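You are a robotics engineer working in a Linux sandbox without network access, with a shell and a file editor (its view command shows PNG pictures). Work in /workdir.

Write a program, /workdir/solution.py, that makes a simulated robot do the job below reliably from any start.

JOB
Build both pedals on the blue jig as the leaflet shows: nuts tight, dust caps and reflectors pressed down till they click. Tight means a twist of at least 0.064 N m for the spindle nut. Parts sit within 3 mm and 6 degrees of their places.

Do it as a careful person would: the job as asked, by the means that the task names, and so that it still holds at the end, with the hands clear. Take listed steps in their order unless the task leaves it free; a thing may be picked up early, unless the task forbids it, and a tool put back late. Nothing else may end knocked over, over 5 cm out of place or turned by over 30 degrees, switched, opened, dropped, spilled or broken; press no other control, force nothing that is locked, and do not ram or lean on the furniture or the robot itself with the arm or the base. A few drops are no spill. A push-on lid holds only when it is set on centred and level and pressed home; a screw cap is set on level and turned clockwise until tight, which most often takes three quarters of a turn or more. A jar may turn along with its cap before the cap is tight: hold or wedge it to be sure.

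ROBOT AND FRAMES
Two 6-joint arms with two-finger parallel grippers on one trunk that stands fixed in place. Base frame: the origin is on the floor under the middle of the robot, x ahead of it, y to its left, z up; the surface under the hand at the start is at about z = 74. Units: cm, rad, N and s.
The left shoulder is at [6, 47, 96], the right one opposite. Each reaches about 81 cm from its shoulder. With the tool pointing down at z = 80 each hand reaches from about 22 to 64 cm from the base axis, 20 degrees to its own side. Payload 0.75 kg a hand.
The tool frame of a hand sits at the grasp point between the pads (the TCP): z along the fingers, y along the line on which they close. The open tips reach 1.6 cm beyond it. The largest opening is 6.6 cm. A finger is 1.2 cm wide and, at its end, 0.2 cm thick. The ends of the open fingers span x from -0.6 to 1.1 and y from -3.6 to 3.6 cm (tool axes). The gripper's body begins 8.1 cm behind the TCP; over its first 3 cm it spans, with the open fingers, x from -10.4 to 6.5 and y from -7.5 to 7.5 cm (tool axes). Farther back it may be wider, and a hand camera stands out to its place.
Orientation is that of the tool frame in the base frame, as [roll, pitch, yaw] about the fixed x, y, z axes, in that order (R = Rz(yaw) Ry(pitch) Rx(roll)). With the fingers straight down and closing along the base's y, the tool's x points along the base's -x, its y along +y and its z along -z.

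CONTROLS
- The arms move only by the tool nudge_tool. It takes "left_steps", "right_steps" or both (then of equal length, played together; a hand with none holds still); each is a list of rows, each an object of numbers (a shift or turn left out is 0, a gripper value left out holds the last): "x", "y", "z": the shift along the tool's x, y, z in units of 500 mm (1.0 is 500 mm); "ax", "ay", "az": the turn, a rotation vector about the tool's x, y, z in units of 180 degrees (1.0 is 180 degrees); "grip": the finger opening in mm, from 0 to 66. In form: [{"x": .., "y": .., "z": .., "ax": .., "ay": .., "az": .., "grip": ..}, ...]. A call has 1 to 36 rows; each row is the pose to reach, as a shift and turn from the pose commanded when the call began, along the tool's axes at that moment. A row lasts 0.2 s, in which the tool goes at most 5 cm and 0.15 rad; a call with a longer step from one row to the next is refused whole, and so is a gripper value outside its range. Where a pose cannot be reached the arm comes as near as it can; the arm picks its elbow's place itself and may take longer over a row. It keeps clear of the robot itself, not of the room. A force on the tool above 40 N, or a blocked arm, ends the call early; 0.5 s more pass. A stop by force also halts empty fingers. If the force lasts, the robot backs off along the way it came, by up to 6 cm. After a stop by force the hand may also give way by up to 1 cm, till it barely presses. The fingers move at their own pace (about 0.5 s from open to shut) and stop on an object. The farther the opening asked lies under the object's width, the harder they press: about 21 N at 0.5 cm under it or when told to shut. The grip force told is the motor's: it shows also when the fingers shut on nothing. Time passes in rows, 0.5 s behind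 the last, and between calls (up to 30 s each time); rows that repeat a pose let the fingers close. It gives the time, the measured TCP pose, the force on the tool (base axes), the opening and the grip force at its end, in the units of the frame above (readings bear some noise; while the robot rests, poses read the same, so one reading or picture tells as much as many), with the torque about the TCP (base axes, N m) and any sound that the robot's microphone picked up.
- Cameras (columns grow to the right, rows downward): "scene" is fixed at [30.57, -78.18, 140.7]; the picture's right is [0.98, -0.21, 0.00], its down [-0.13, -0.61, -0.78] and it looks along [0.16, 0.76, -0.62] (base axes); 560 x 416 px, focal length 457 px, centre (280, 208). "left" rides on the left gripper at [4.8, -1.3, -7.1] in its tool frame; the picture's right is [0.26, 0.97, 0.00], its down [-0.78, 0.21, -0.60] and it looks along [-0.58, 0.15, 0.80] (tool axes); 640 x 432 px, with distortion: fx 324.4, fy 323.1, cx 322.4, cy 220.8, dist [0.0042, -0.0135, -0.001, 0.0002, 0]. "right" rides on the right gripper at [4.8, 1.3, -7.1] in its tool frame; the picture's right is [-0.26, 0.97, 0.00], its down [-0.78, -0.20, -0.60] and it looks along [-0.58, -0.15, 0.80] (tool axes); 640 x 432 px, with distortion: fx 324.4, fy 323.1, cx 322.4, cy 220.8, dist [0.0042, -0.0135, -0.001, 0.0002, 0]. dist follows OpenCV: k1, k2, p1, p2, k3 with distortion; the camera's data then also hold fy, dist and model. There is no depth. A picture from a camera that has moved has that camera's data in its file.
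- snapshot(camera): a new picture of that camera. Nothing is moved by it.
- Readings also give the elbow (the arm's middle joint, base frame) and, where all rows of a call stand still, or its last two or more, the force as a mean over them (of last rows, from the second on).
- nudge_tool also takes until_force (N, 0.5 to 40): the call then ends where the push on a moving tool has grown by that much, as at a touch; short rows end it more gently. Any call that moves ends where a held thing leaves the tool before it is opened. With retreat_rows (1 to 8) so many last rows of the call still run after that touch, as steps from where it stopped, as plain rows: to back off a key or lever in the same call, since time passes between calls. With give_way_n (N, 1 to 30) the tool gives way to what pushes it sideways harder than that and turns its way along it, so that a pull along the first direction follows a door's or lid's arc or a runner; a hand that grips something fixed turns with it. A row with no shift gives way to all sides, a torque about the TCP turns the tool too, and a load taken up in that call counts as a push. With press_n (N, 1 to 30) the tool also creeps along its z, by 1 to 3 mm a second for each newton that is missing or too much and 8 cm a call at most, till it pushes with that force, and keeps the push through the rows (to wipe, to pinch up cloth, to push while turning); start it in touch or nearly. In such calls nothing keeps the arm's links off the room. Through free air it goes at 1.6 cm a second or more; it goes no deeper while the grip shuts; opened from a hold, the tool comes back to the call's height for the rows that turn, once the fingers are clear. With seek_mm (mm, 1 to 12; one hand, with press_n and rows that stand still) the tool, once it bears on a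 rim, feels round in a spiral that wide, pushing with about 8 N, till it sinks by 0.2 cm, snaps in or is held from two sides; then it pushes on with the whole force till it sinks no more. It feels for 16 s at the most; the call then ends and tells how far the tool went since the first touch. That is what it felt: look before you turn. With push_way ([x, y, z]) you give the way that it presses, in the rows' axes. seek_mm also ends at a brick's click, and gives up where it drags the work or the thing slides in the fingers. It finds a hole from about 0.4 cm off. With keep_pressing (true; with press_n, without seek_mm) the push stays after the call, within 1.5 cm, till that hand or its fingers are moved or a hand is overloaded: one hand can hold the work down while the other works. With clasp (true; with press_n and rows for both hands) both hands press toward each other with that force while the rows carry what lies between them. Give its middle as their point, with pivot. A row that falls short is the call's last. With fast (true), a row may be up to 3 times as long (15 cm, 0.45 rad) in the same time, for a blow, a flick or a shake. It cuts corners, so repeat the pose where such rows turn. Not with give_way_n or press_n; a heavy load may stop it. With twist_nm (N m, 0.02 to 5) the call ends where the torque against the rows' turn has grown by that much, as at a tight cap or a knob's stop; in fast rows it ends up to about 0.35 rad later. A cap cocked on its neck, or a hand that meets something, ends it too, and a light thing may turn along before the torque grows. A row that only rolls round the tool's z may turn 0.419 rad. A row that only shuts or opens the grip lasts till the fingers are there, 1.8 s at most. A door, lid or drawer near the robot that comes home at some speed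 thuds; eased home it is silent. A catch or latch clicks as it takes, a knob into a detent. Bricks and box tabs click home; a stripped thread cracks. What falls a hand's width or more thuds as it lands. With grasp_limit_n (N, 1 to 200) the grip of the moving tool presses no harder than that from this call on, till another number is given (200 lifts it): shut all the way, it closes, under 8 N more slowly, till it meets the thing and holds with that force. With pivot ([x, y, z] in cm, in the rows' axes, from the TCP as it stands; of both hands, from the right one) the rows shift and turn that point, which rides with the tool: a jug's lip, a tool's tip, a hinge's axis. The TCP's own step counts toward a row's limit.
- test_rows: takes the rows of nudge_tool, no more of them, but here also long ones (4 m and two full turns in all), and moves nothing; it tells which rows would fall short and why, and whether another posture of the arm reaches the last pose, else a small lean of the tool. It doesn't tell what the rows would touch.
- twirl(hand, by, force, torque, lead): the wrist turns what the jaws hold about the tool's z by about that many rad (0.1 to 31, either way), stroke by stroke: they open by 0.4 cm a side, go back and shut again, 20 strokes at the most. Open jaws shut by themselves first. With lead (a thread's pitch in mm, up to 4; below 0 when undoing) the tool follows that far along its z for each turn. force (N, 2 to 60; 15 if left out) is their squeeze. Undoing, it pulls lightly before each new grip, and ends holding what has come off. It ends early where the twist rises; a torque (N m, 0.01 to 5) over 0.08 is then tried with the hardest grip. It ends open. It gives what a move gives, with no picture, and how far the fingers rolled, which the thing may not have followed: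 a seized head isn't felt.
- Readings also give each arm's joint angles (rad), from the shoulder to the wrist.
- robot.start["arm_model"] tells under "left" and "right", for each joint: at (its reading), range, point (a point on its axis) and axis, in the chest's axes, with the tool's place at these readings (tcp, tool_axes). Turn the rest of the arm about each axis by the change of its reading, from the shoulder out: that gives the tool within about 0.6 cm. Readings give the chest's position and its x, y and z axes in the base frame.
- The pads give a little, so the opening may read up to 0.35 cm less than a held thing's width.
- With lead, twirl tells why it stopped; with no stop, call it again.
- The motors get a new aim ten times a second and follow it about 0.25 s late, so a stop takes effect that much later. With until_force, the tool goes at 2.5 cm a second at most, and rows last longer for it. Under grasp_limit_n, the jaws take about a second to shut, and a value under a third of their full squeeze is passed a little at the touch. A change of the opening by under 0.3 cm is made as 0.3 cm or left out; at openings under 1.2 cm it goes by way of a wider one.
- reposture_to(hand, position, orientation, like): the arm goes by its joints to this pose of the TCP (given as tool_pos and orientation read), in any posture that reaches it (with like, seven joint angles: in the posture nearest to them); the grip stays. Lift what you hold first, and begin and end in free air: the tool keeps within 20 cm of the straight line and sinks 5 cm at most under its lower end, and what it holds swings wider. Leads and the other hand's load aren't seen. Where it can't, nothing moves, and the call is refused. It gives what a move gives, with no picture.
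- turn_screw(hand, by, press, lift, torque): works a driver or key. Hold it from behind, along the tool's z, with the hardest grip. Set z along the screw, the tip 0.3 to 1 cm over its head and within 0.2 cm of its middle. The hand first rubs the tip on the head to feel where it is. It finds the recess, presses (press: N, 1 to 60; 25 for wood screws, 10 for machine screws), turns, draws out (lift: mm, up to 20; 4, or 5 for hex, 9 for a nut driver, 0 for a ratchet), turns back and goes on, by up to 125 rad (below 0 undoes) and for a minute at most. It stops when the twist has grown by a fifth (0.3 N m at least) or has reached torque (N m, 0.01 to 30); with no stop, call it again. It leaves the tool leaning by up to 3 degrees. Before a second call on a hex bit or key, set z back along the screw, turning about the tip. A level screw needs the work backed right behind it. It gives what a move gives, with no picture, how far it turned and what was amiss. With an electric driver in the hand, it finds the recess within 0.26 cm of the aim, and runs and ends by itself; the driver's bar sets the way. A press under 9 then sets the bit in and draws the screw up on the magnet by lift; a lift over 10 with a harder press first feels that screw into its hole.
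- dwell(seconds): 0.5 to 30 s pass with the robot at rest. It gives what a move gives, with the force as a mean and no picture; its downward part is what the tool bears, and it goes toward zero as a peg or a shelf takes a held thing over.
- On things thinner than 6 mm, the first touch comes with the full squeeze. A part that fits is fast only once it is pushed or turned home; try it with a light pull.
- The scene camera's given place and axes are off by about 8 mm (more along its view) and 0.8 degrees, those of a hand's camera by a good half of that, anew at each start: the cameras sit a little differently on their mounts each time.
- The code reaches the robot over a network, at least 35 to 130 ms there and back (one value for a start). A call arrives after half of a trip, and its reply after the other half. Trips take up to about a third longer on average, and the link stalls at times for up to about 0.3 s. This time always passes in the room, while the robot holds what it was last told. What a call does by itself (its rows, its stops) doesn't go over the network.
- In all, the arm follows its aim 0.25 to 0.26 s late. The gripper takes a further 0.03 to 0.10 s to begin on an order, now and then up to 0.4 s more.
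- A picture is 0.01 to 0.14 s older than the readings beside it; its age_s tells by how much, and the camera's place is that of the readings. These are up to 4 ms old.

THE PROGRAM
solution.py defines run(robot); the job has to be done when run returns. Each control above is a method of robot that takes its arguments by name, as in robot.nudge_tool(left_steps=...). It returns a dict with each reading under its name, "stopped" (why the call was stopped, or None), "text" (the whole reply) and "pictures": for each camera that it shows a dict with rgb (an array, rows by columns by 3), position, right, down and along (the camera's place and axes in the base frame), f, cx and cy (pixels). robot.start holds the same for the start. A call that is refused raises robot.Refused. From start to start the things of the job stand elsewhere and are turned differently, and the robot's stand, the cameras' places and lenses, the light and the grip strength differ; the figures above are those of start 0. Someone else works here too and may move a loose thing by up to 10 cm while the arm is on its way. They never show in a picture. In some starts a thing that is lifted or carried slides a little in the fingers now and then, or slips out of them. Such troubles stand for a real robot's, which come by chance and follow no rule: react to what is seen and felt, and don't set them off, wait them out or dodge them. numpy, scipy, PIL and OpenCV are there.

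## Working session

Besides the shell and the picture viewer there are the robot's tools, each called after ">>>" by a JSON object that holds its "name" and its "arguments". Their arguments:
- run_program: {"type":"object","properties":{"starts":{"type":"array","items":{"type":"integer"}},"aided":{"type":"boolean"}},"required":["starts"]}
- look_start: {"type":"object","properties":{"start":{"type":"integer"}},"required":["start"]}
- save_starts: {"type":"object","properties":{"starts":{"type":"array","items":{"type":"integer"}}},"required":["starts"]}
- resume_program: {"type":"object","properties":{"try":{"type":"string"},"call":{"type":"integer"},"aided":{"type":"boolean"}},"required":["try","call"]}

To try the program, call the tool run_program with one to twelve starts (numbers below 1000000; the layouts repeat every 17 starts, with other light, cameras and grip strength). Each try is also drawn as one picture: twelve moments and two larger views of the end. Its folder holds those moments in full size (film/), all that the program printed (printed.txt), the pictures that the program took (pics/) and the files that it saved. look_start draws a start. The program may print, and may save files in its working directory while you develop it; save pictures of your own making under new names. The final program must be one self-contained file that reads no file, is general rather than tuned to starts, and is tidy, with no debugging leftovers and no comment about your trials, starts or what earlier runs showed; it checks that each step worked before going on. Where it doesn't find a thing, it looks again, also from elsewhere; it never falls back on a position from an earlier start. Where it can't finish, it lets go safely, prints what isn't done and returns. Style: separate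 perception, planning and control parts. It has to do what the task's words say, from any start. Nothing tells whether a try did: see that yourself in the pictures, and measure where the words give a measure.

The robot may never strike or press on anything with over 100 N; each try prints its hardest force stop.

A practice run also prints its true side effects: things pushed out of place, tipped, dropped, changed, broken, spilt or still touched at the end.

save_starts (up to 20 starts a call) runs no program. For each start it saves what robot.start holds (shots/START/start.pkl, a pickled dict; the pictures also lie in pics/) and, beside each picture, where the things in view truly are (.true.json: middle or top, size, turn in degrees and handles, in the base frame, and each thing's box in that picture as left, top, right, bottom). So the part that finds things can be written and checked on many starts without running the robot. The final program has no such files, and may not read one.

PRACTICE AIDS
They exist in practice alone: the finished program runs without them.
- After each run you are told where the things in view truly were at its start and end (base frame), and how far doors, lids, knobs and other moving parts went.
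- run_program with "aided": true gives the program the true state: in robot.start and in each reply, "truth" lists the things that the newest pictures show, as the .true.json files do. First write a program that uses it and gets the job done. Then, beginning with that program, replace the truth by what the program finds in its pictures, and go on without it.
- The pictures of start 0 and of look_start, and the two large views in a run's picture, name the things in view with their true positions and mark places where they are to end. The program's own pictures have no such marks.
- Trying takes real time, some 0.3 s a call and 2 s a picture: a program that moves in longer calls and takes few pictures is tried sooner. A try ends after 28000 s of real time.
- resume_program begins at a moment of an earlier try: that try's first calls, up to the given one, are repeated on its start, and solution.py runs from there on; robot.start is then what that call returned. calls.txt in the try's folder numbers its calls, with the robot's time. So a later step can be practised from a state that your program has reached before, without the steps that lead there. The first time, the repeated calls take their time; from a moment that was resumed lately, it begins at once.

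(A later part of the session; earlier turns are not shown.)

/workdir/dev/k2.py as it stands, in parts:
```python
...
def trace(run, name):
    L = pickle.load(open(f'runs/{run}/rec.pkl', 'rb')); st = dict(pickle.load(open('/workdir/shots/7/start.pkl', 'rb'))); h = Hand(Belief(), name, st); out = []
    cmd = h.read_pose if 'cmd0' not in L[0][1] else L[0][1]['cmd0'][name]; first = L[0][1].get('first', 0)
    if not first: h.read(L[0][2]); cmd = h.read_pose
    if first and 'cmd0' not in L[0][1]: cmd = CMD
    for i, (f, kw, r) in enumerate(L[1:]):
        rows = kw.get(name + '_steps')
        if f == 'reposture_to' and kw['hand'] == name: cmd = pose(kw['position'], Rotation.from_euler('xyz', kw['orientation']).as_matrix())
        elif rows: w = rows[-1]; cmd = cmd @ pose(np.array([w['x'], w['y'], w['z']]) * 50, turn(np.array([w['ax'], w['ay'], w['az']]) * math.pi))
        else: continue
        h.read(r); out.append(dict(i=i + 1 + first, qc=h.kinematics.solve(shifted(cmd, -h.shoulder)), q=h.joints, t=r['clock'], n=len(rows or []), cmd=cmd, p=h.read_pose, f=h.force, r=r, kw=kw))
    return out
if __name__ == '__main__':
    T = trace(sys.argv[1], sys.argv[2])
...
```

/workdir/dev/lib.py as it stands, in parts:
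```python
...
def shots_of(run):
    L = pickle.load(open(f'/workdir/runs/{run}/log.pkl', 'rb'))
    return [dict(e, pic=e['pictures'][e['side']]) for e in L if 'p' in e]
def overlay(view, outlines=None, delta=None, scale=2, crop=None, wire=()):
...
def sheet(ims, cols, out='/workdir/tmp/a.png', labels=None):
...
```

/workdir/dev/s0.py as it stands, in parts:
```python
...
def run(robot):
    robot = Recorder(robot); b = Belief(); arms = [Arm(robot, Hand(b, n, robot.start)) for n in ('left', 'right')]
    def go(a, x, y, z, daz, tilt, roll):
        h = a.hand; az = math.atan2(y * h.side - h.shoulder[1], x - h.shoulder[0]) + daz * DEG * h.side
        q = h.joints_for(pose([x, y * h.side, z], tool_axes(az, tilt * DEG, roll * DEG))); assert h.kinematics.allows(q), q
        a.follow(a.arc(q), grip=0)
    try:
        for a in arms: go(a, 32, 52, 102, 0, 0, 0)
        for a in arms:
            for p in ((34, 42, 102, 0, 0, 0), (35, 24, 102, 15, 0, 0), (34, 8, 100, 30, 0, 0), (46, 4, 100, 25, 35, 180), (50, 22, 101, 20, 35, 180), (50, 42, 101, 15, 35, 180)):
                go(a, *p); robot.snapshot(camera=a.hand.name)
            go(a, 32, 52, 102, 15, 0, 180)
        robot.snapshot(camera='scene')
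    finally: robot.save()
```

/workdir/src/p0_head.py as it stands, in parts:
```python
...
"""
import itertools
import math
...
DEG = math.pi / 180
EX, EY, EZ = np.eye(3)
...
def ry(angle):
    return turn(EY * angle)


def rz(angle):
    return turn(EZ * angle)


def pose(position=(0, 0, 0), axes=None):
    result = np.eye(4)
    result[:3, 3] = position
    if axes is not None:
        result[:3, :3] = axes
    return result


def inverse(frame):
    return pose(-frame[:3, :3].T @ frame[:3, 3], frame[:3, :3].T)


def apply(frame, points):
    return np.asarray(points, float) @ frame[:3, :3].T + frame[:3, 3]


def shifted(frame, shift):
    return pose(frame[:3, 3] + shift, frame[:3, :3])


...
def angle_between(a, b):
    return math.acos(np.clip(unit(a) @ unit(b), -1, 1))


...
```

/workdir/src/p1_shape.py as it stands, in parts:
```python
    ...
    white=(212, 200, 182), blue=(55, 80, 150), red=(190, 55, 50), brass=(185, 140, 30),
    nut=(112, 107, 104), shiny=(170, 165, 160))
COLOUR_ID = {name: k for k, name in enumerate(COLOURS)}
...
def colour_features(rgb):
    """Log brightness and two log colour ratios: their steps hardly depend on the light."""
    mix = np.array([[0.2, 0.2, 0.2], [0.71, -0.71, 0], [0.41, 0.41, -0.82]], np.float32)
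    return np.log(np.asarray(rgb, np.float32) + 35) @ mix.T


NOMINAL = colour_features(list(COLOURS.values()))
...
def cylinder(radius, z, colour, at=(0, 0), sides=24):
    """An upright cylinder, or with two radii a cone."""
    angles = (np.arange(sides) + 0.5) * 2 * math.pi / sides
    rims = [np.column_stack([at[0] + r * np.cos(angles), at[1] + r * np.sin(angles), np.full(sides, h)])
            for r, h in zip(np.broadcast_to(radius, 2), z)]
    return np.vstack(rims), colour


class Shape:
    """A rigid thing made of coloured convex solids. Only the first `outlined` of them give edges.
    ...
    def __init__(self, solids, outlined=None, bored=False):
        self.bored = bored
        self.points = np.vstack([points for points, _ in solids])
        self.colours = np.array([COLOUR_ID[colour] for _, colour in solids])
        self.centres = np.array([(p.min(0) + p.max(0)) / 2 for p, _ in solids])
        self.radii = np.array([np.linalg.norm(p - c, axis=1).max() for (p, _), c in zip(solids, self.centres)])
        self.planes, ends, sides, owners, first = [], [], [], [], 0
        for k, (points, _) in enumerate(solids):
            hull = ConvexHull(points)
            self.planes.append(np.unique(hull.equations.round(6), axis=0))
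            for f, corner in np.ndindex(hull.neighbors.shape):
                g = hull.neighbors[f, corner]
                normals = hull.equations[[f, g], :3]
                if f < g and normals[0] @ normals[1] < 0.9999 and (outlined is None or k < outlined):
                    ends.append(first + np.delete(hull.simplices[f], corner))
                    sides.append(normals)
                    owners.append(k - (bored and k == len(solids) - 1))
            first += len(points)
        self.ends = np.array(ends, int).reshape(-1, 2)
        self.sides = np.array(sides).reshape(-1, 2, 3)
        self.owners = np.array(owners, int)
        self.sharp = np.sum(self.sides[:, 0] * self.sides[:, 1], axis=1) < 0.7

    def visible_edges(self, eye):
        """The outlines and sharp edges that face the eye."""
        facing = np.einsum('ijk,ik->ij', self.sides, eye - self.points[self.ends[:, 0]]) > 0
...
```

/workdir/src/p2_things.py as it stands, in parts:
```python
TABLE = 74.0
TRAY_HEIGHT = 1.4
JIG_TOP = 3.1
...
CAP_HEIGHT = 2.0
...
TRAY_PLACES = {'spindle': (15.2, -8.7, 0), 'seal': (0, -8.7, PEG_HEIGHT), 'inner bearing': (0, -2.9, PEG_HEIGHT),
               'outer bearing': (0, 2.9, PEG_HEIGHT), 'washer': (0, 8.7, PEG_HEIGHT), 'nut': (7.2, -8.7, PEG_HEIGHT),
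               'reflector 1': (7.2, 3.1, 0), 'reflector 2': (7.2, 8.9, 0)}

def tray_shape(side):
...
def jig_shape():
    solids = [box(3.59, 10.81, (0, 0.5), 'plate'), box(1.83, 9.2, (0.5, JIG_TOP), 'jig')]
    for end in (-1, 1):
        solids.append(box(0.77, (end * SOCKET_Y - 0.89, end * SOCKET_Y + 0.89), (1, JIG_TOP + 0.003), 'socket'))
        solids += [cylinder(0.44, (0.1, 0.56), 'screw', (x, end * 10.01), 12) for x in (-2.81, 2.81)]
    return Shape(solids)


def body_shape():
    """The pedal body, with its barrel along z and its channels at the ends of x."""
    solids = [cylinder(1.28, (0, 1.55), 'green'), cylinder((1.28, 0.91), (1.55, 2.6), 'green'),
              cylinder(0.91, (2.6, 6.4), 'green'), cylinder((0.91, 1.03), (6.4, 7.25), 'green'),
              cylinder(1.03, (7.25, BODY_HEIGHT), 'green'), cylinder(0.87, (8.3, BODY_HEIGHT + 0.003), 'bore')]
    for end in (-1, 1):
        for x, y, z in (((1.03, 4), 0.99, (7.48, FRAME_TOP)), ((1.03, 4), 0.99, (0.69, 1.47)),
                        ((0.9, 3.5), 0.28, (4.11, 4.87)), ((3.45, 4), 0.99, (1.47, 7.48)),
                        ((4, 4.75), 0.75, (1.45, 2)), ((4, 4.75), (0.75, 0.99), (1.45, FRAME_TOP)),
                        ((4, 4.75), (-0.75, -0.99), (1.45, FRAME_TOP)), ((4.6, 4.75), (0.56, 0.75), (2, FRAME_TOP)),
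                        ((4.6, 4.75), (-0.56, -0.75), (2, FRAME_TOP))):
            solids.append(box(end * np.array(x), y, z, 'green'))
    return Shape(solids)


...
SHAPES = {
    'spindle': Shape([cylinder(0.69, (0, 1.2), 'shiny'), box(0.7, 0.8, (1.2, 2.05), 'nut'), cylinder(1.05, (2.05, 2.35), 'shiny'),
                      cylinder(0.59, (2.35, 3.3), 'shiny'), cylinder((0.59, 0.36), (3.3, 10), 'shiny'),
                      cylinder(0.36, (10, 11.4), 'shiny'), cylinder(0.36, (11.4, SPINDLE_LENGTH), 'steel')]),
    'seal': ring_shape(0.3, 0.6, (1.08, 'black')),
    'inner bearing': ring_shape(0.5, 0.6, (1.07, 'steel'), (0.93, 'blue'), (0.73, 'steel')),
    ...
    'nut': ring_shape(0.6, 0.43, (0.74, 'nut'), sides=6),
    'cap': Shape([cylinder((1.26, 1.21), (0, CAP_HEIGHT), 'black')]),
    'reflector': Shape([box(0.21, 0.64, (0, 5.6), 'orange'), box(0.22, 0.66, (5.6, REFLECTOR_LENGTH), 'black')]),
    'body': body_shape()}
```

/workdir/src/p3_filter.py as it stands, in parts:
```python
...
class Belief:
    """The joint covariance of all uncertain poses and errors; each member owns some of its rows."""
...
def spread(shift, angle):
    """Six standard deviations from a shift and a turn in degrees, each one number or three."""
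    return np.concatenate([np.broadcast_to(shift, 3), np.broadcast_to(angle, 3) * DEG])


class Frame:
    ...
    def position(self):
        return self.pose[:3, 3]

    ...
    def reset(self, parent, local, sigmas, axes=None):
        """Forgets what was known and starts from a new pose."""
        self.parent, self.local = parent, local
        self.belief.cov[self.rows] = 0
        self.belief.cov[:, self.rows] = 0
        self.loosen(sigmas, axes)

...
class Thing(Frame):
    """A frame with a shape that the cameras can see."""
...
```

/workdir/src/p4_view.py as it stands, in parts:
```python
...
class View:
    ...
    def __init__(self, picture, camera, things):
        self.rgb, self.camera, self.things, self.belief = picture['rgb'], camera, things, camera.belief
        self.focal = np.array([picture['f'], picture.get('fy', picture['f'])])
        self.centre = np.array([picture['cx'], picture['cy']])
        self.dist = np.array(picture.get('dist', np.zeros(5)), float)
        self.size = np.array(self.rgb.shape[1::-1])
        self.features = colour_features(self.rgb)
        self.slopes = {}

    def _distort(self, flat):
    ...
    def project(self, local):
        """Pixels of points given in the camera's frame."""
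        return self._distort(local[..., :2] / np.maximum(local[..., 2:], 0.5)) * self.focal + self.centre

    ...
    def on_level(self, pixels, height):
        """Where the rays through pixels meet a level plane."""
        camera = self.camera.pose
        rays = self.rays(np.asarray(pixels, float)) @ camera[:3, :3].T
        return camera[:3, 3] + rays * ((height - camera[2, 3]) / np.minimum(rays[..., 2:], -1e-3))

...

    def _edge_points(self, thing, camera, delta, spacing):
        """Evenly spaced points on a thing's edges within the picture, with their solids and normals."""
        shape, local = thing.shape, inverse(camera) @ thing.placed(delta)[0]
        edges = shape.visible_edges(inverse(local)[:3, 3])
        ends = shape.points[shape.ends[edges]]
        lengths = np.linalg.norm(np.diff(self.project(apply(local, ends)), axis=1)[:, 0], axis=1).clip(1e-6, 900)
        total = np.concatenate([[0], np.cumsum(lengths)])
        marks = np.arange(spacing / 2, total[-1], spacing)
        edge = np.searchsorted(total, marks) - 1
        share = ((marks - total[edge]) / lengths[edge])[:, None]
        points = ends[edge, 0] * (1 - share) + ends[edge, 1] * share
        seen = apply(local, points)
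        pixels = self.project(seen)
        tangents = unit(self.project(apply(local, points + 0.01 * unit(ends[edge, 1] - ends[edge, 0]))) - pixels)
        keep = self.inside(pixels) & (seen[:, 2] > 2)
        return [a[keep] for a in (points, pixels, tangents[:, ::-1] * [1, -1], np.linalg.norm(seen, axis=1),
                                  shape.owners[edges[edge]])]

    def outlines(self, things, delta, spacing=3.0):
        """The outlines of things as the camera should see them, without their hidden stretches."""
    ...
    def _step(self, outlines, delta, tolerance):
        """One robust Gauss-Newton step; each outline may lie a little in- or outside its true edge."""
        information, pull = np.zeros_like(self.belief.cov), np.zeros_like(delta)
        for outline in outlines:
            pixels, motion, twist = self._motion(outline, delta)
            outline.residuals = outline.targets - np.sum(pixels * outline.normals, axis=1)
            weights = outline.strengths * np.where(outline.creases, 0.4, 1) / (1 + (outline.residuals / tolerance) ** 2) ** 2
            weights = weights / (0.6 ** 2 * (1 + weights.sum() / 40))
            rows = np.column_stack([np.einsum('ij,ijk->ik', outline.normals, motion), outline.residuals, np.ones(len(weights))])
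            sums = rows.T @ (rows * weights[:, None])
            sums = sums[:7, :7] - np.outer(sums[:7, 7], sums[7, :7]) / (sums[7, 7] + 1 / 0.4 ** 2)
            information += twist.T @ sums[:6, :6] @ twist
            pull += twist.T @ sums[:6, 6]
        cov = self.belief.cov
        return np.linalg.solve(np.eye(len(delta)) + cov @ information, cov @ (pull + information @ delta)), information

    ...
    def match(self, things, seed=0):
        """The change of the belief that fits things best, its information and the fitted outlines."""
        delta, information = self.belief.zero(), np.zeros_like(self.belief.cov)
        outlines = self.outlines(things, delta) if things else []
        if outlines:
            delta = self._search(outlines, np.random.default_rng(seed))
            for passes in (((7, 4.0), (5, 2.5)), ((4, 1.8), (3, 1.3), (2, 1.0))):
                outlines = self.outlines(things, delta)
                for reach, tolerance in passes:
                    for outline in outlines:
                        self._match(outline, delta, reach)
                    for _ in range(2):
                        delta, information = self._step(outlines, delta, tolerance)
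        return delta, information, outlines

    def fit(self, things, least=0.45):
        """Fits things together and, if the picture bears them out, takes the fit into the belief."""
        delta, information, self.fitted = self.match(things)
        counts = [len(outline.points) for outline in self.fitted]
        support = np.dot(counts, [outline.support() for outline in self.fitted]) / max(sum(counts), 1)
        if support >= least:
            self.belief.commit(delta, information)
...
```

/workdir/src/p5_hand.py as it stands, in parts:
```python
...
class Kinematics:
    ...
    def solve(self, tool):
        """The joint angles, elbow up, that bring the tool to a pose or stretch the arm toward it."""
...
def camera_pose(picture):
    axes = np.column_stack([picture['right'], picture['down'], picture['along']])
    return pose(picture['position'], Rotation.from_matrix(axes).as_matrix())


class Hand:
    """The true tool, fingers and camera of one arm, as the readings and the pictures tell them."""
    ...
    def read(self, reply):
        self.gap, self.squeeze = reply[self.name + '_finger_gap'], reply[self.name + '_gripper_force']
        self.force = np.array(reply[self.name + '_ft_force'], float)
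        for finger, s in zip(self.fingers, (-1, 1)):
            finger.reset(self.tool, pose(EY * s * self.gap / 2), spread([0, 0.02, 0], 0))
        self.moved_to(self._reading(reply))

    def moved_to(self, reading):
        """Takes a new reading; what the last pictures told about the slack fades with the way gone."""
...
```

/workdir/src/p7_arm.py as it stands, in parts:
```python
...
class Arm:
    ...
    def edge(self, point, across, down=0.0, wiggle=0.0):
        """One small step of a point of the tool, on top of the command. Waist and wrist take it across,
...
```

```bash
cd /workdir && python - <<'E'
import re
def sub(f,a,b,n=1):
    s=open(f).read(); assert a in s,(f,a); open(f,'w').write(s.replace(a,b,n))
# shapes
sub('src/p1_shape.py',"""        self.bored = bored
        self.points""","""        self.bored = bored
        self.solids = [points for points, _ in solids]
        self.points""")
sub('src/p1_shape.py',"""        self.sharp = np.sum(self.sides[:, 0] * self.sides[:, 1], axis=1) < 0.7
""","""        self.sharp = np.sum(self.sides[:, 0] * self.sides[:, 1], axis=1) < 0.7
        self.middle = (self.points.min(0) + self.points.max(0)) / 2
        self.radius = np.linalg.norm(self.points - self.middle, axis=1).max()
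""")
sub('src/p1_shape.py',"nut=(112, 107, 104), shiny","nut=(112, 107, 104), hollow=(16, 16, 16), shiny")
sub('src/p2_things.py',"def body_shape():","""def leaflet_shape():
    \"\"\"The leaning card, from the middle of its foot.\"\"\"
    corners = [(x + back, y, z) for x, z in ((0, 0), (15, 26)) for y in (-21.2, 21.2) for back in (0, 0.4)]
    return Shape([(np.array(corners, float), 'white')])


def body_shape():""")
sub('src/p2_things.py',"Shape([cylinder((1.26, 1.21), (0, CAP_HEIGHT), 'black')])","Shape([cylinder(1.25, (0, 1.75), 'black'), cylinder((1.25, 1.03), (1.75, CAP_HEIGHT), 'black')])")
open('src/p2_things.py','a').write('''# How a part may rest on a level top: its axes, and the height of its origin.
RESTS = {kind: {'upright': (np.eye(3), 0.0)} for kind in SHAPES}
RESTS['spindle'] = {'lying': (ry(93.7 * DEG), 1.18)}
RESTS['nut']['lying'] = ry(90 * DEG) @ rz(0), 0.64
RESTS['cap'].update(lying=(ry(90 * DEG), 1.25), inverted=(ry(180 * DEG), CAP_HEIGHT))
RESTS['reflector'] = {'lying': (ry(90 * DEG), 0.22), 'on edge': (ry(90 * DEG) @ rz(90 * DEG), 0.66)}
RESTS['body']['lying'] = ry(91 * DEG) @ rz(90 * DEG), 1.28


''')
s=open('src/p2_things.py').read().replace("'body': body_shape()}\n\n\n#","'body': body_shape()}\n\n#").replace(" @ rz(0)",""); open('src/p2_things.py','w').write(s)
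# view
sub('src/p4_view.py',"""    def _edge_points(self""","""    def silhouette(self, solids, place, mask=None):
        \"\"\"A mask of the pixels that solids cover at a pose.\"\"\"
        mask = np.zeros(self.rgb.shape[:2], np.uint8) if mask is None else mask
        local = inverse(self.camera.pose) @ place
        for points in solids:
            seen = apply(local, points)
            if seen[:, 2].max() > 1:
                corners = np.round(16 * self.project(seen).clip(-4000, 4000)).astype(np.int32)
                cv2.fillConvexPoly(mask, cv2.convexHull(corners), 1, shift=4)
        return mask

    def _edge_points(self""")
sub('src/p4_view.py',"""        \"\"\"One robust Gauss-Newton step; each outline may lie a little in- or outside its true edge.\"\"\"""","""        \"\"\"One robust Gauss-Newton step; each outline may be a little wider or larger than its model.\"\"\"""")
sub('src/p4_view.py',"""            rows = np.column_stack([np.einsum('ij,ijk->ik', outline.normals, motion), outline.residuals, np.ones(len(weights))])
            sums = rows.T @ (rows * weights[:, None])
            sums = sums[:7, :7] - np.outer(sums[:7, 7], sums[7, :7]) / (sums[7, 7] + 1 / 0.4 ** 2)
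""","""            growth = np.sum((pixels - pixels.mean(0)) * outline.normals, axis=1) * 0.025 / outline.thing.shape.radius
            rows = np.column_stack([np.einsum('ij,ijk->ik', outline.normals, motion), outline.residuals,
                                    np.full(len(weights), 0.4), growth])
            sums = rows.T @ (rows * weights[:, None])
            sums = sums[:7, :7] - sums[:7, 7:] @ np.linalg.solve(sums[7:, 7:] + np.eye(2), sums[7:, :7])
""")
sub('src/p4_view.py','''        """The change of the belief that fits things best, its information and the fitted outlines."""''','''        """How well things can be made to fit, with that change of the belief and its information."""''')
sub('src/p4_view.py',"""        return delta, information, outlines

    def fit(self, things, least=0.45):
        \"\"\"Fits things together and, if the picture bears them out, takes the fit into the belief.\"\"\"
        delta, information, self.fitted = self.match(things)
        counts = [len(outline.points) for outline in self.fitted]
        support = np.dot(counts, [outline.support() for outline in self.fitted]) / max(sum(counts), 1)
        if support""","""        counts = [len(outline.points) for outline in outlines]
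        self.fitted, self.count = outlines, sum(counts)
        return np.dot(counts, [outline.support() for outline in outlines]) / max(self.count, 1), delta, information

    def fit(self, things, least=0.45):
        \"\"\"Fits things together and, if the picture bears them out, takes the fit into the belief.\"\"\"
        support, delta, information = self.match(things)
        if support""")
sub('src/p4_view.py',"        self.slopes = {}\n","        self.slopes, self.fitted, self.count = {}, [], 0\n")
E
cat > src/p6_scene.py <<'E'
# ======================================================================================
# Perception: finding the things
# ======================================================================================

PALETTE = ('table', 'wood', 'jig', 'green', 'orange', 'black', 'white')
TELLTALE = {'body': 'green', 'cap': 'black', 'seal': 'black', 'reflector': 'orange'}
TABLE_AREA = np.array([[18.0, -61.0], [92.0, 61.0]])


class Mishap(Exception):
    """A step went wrong; the text says how."""


def grown(mask, pixels):
    return cv2.dilate(mask.astype(np.uint8), np.ones((2 * pixels + 1,) * 2, np.uint8)) > 0


def on_table(points):
    return np.all((points[..., :2] > TABLE_AREA[0]) & (points[..., :2] < TABLE_AREA[1]), axis=-1)


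class HandView(View):
    """A picture by a hand's camera, with the colour class of each pixel and what the fingers leave free."""

    def __init__(self, picture, hand, things):
        super().__init__(picture, hand.camera, things + hand.fingers)
        self.hand, self.reading = hand, camera_pose(picture) @ inverse(hand.mount)
        self.recall()
        self.fit(hand.fingers)

    def recall(self):
        """Puts the hand back, in the belief, to where it took this picture."""
        self.hand.moved_to(self.reading)
        return self

    @functools.cached_property
    def free(self):
        covered = sum(self.silhouette(finger.shape.solids, finger.pose) for finger in self.hand.fingers)
        return ~grown(covered, 8)

    @functools.cached_property
    def classes(self):
        """Each pixel's place in the palette; the table tells the light's colour."""
        smooth = cv2.GaussianBlur(self.features, (0, 0), 0.8)
        table = self.free & (np.abs(smooth - NOMINAL[COLOUR_ID['table']]) < [0.45, 0.12, 0.17]).all(2)
        if table.mean() > 0.03:
            smooth -= (np.median(smooth[table], axis=0) - NOMINAL[COLOUR_ID['table']]) * [1, 0.6, 0.6]
        errors = [np.square(smooth - NOMINAL[COLOUR_ID[name]]) @ np.float32([0.3, 1, 1]) for name in PALETTE]
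        return np.argmin(errors, axis=0)

    def coloured(self, name):
        return self.free & (self.classes == PALETTE.index(name))

    def strange(self, kind):
        """The pixels that no known thing explains and that may show a part of a kind, and all it may show in."""
        known = np.zeros(self.free.shape, np.uint8)
        for thing in self.things:
            self.silhouette(thing.shape.solids[thing.name == 'tray':], thing.pose, known)
        unknown = self.free & ~grown(known, 3)
        if kind in TELLTALE:
            return unknown & self.coloured(TELLTALE[kind]), unknown
        contrast = cv2.GaussianBlur(self.features - colour_features(cv2.medianBlur(self.rgb, 51)), (0, 0), 0.8)
        return unknown & (np.linalg.norm(contrast, axis=2) > 0.13), unknown


def best_patch(views, colour, level, patch, rim, yaws, allowed=lambda places: True):
    """The pose on the table at which a patch of a colour, with other colours in a rim round it, fits the views best.
    Patch and rim are rectangles given by two corners."""
    cell = 0.5
    grid = np.stack(np.meshgrid(*(np.arange(low, high, cell) for low, high in TABLE_AREA.T), [level], indexing='ij'), -1)[:, :, 0]
    votes, seen = np.zeros(grid.shape[:2]), np.zeros(grid.shape[:2])
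    for view in views:
        pixels = view.recall().pixels(grid).astype(np.float32)
        visible, coloured = (cv2.remap(mask.astype(np.uint8), pixels, None, cv2.INTER_NEAREST)
                             for mask in (view.free, view.coloured(colour)))
        votes, seen = votes + 2.0 * coloured - visible, seen + visible
    span = np.arange(-50, 51) * cell
    best = (-np.inf, None)
    for yaw in yaws:
        local = np.stack(np.meshgrid(span, span, indexing='ij'), -1) @ rz(yaw)[:2, :2]
        inner, outer = (np.all((local > corners[0]) & (local < corners[1]), axis=2) for corners in (patch, rim))
        score = cv2.filter2D(votes / (seen + 0.5), -1, 2.0 * inner - outer, borderType=cv2.BORDER_CONSTANT)
        place = np.unravel_index(np.argmax(np.where(allowed(grid), score, -np.inf)), score.shape)
        best = max(best, (score[place] / outer.sum(), pose(grid[place], rz(yaw))), key=lambda pair: pair[0])
    return best


class Part(Thing):
    """A part of a pedal. Its state is 'lost', 'free', 'held' or 'built'."""

    def __init__(self, belief, kind):
        super().__init__(belief, kind, SHAPES[kind], None, pose(), spread(0, 0))
        self.state, self.holder = 'lost', None


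class Scene:
    """The hands, the fixed things and the parts, as far as they are known."""

    def __init__(self, robot):
        self.robot, self.belief = robot, Belief()
        self.hands = [Hand(self.belief, name, robot.start) for name in ('left', 'right')]
        self.jig = Thing(self.belief, 'jig', jig_shape(), None, pose(), spread(0, 0))
        self.leaflet = Thing(self.belief, 'leaflet', leaflet_shape(), None, pose(), spread(0, 0))
        self.trays = {side: Thing(self.belief, 'tray', tray_shape(side), None, pose(), spread(0, 0)) for side in (1, -1)}
        self.kits = {side: [Part(self.belief, name.strip(' 12')) for name in (*TRAY_PLACES, 'body', 'cap')] for side in (1, -1)}
        self.parts = self.kits[1] + self.kits[-1]
        self.fixed = []

    @property
    def things(self):
        return self.fixed + [part for part in self.parts if part.state != 'lost']

    def view(self, hand):
        return HandView(self.robot.snapshot(camera=hand.name)['pictures'][hand.name], hand, self.things)

    def group(self, base):
        """A fixed thing with the parts that stand in it."""
        def root(frame):
            return root(frame.parent) if frame.parent else frame
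        return [thing for thing in self.things if root(thing) is base]

    def anchor(self, view, skip=()):
        """Fits the jig and the trays with what they hold, which also tells where the hand is."""
        supports = [(view.fit([thing for thing in self.group(base) if thing not in skip]), view.count)
                    for base in (self.jig, *self.trays.values())]
        return sum(support * count for support, count in supports) / (sum(count for _, count in supports) + 1)

    def lay_out(self, views):
        """Finds the jig, the trays with their parts and the leaflet in views from above; tells whether it did."""
        rough = spread([1.0, 1.0, 0.01], [0.01, 0.01, 3])
        score, place = best_patch(views, 'jig', TABLE + JIG_TOP, ((-1.8, -9.2), (1.8, 9.2)), ((-4, -12), (4, 12)),
                                  np.arange(-88, 90, 4) * DEG)
        self.jig.reset(None, shifted(place, -JIG_TOP * EZ), rough)
        for side, tray in self.trays.items():
            found, place = best_patch(views, 'wood', TABLE + TRAY_HEIGHT, ((-11.5, -12.5), (11.5, 12.5)), ((-14, -15), (14, 15)),
                                      np.arange(-45, 46, 3) * DEG, lambda at: side * (at[..., 1] - self.jig.position[1]) > 5)
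            tray.reset(None, place @ pose(-tray.shape.centres[0] * [1, 1, 0]), rough)
            score = min(score, found)
            for part, at in zip(self.kits[side], TRAY_PLACES.values()):
                yaw = {'nut': 30, 'reflector': 90}.get(part.name, 0) * DEG
                part.reset(tray, pose(np.multiply(at, [1, side, 1]), rz(yaw)), spread([0.06, 0.06, 0.02], [0.5, 0.5, 2]))
                part.state = 'free'
        if score < 0.15:
            return False
        self.fixed = [self.jig, *self.trays.values()]
        for view in views:
            view.things = self.things + view.hand.fingers
        views = sorted(views, key=lambda view: -np.sum(view.coloured('wood')) - 4 * np.sum(view.coloured('jig')))
        supports = [self.anchor(view.recall()) for view in views]
        _, place = best_patch(views, 'white', TABLE, ((0, -21), (5, 21)), ((-3, -23), (5, 23)), np.arange(-30, 31, 3) * DEG,
                              lambda at: at[..., 0] > self.jig.position[0] + 5)
        self.leaflet.reset(None, place, rough)
        self.fixed.append(self.leaflet)
        for view in views:
            view.things = self.things + view.hand.fingers
            view.recall().fit([self.leaflet])
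        return np.median(supports) > 0.5

    def level_at(self, points):
        """The height of the table, tray or jig under each point."""
        levels = np.full(len(points), TABLE)
        for thing, solid in ((self.trays[1], 0), (self.trays[-1], 0), (self.jig, 0), (self.jig, 1)):
            corners, local = thing.shape.solids[solid], apply(inverse(thing.pose), points)
            over = np.all((local > corners.min(0))[:, :2] & (local < corners.max(0))[:, :2], axis=1)
            levels[over] = thing.position[2] + corners[:, 2].max()
        return levels

    def _guesses(self, view, part, blob, unknown):
        """Resting poses of a part whose silhouettes cover a blob, each with its overlap."""
        def middle(mask):
            moments = cv2.moments(mask.astype(np.uint8), True)
            return np.array([moments['m10'], moments['m01']]) / max(moments['m00'], 1)

        shape, pixel, area, guesses = part.shape, middle(blob), blob.sum(), []
        for (name, (axes, height)), rise in itertools.product(RESTS[part.name].items(), (0, 0.5, TRAY_HEIGHT, JIG_TOP)):
            centre = view.on_level(pixel, TABLE + rise + height + (axes @ shape.middle)[2])
            around = centre + 0.3 * shape.radius * np.array([0 * EX, EX, -EX, EY, -EY])
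            if not on_table(centre) or np.abs(self.level_at(around) - TABLE - rise).min() > 0.2:
                continue
            lying = abs(axes[2, 2]) < 0.5
            for yaw in np.arange(0, 360 if lying else {'body': 180, 'nut': 60}.get(part.name, 1), 15) * DEG:
                place = pose(centre - rz(yaw) @ axes @ shape.middle, rz(yaw) @ axes)
                covered = view.silhouette(shape.solids, place) & unknown
                if 0.3 * area < covered.sum() < 3 * area:
                    place = shifted(place, centre - view.on_level(middle(covered), centre[2]))
                    whole = view.silhouette(shape.solids, place)
                    shared = np.sum(whole & blob)
                    overlap = shared / (np.sum(whole & unknown) + area - shared)
                    guesses.append((overlap * min(1, 1.5 * shared / max(whole.sum(), 1)), name, place))
        return sorted(guesses, key=lambda guess: -guess[0])

    def spot(self, part, views, near=None):
        """Looks for a lost part among what the views leave unexplained; tells whether it was found."""
        part.state, blobs = 'lost', []
        for view in views:
            view.things = self.things + view.hand.fingers
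            mask, unknown = view.recall().strange(part.name)
            count, labels, sizes, centres = cv2.connectedComponentsWithStats(grown(mask, 2).astype(np.uint8))
            for k in range(1, count):
                at = view.on_level(centres[k], TABLE + 1)
                size = sizes[k, 2:4].max() * np.linalg.norm(at - view.camera.position) / view.focal[0] / part.shape.radius
                if 0.9 < size < 4.5 and (near is None or np.linalg.norm((at - near)[:2]) < 25):
                    guesses = self._guesses(view, part, mask & (labels == k), unknown)
                    blobs += [(guesses, view)] if guesses and guesses[0][0] > 0.35 else []
        for guesses, view in sorted(blobs, key=lambda blob: -blob[0][0][0])[:6]:
            if self._place(part, view.recall(), [place for _, _, place in guesses[:4]]):
                for other in views:
                    other.things = self.things + other.hand.fingers
                    if other is not view:
                        other.recall().fit([part])
                return True
        return False

    def _place(self, part, view, places):
        """Takes the best fitting of some poses for a part, level or leaning; tells whether one fits."""
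        def support(guess):
            part.reset(None, *guess)
            return view.match([part])[0]

        view.things = self.things + [part] + view.hand.fingers
        level = [(place, spread([0.4, 0.4, 0.04], [1, 1, 8])) for place in places]
        leaning = [(place, spread([0.5, 0.5, 0.4], 12)) for place in places[:2]]
        scores = [support(guess) for guess in level]
        scores += [support(guess) - 0.08 for guess in leaning] if max(scores) < 0.8 else []
        part.reset(None, *(level + leaning)[np.argmax(scores)])
        if view.fit([part], 0.58) >= 0.58:
            part.state, part.holder = 'free', None
        return part.state == 'free'


E
sed -i 's/^import itertools/import functools\nimport itertools/' src/p0_head.py
cat > dev/t2.py <<'E'
import sys; sys.path.insert(0,'dev')
from lib import *
class Fake:
    def __init__(s,L): s.start=L[0][2]; s.L=L
def load(run):
    L=pickle.load(open(f'runs/{run}/rec.pkl','rb')); sc=Scene(Fake(L)); views=[]
    for n,k,o in L[1:]:
        if n=='snapshot' and k['camera']!='scene': h=sc.hands[k['camera']=='right']; views.append(HandView(o['pictures'][h.name],h,[]))
        elif n!='snapshot': [h.read(o) for h in sc.hands]
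    truth={}
    for n,k,o in L:
        for t in o.get('truth',[]): truth[t['name'],round(t['centre'][0]),round(t['centre'][1])]=t
    return sc,views,list(truth.values())
def report(sc,truth,kinds):
    for p in sc.parts:
        if p.name not in kinds: continue
        c=apply(p.pose,p.shape.middle); T=[t for t in truth if t['name'].endswith(p.name)]; t=min(T,key=lambda t:np.linalg.norm(c-t['centre']))
        print('  ',p.name,p.state,c.round(1),'err',(c-t['centre']).round(2),'tilt',round(angle_between(p.axis,EZ)/DEG),t['tilt'],'yaw',round(math.atan2(p.pose[1,0],p.pose[0,0])/DEG),t['yaw'])
if __name__=='__main__':
  for n in sys.argv[2:]:
    t0=time.time(); sc,views,truth=load(f'{sys.argv[1]}_start{n}'); ok=sc.lay_out(views); t1=time.time()
    for p in sc.parts:
        if p.state=='lost': sc.spot(p,views)
    print(n,ok,'jig',sc.jig.position[:2],round(math.atan2(sc.jig.pose[1,0],sc.jig.pose[0,0])/DEG,1),'leaf',sc.leaflet.position[:2],round(t1-t0),round(time.time()-t1)); report(sc,truth,('spindle','body','cap'))
    sheet([overlay(v.recall(),scale=1,wire=sc.things+v.hand.fingers) for v in views],3)
E
python dev/t2.py 034 5
```

```text
5 True jig [54.209  0.964] -0.1 leaf [77.407  3.327] 7 10
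   spindle free [65.5 20.9 81.7] err [ 0.24 -0.01  0.  ] tilt 0 0 yaw -1 -91.0
   body free [67.1 38.7 79.8] err [ 0.29 -0.03 -0.  ] tilt 0 0 yaw 150 150.0
   cap free [ 59.2 -27.4  75. ] err [ 0.15 -0.04 -0.01] tilt 180 180 yaw 179 118.0
   spindle free [ 50.3 -15.9  81.7] err [ 0.16 -0.06  0.01] tilt 0 0 yaw -6 -96.0
   body free [ 38.6 -42.8  75.2] err [ 0.11 -0.06  0.08] tilt 91 91 yaw 1 -179.0
   cap free [40.5 27.3 75. ] err [ 0.17 -0.12 -0.04] tilt 180 0 yaw -179 -63.0
```

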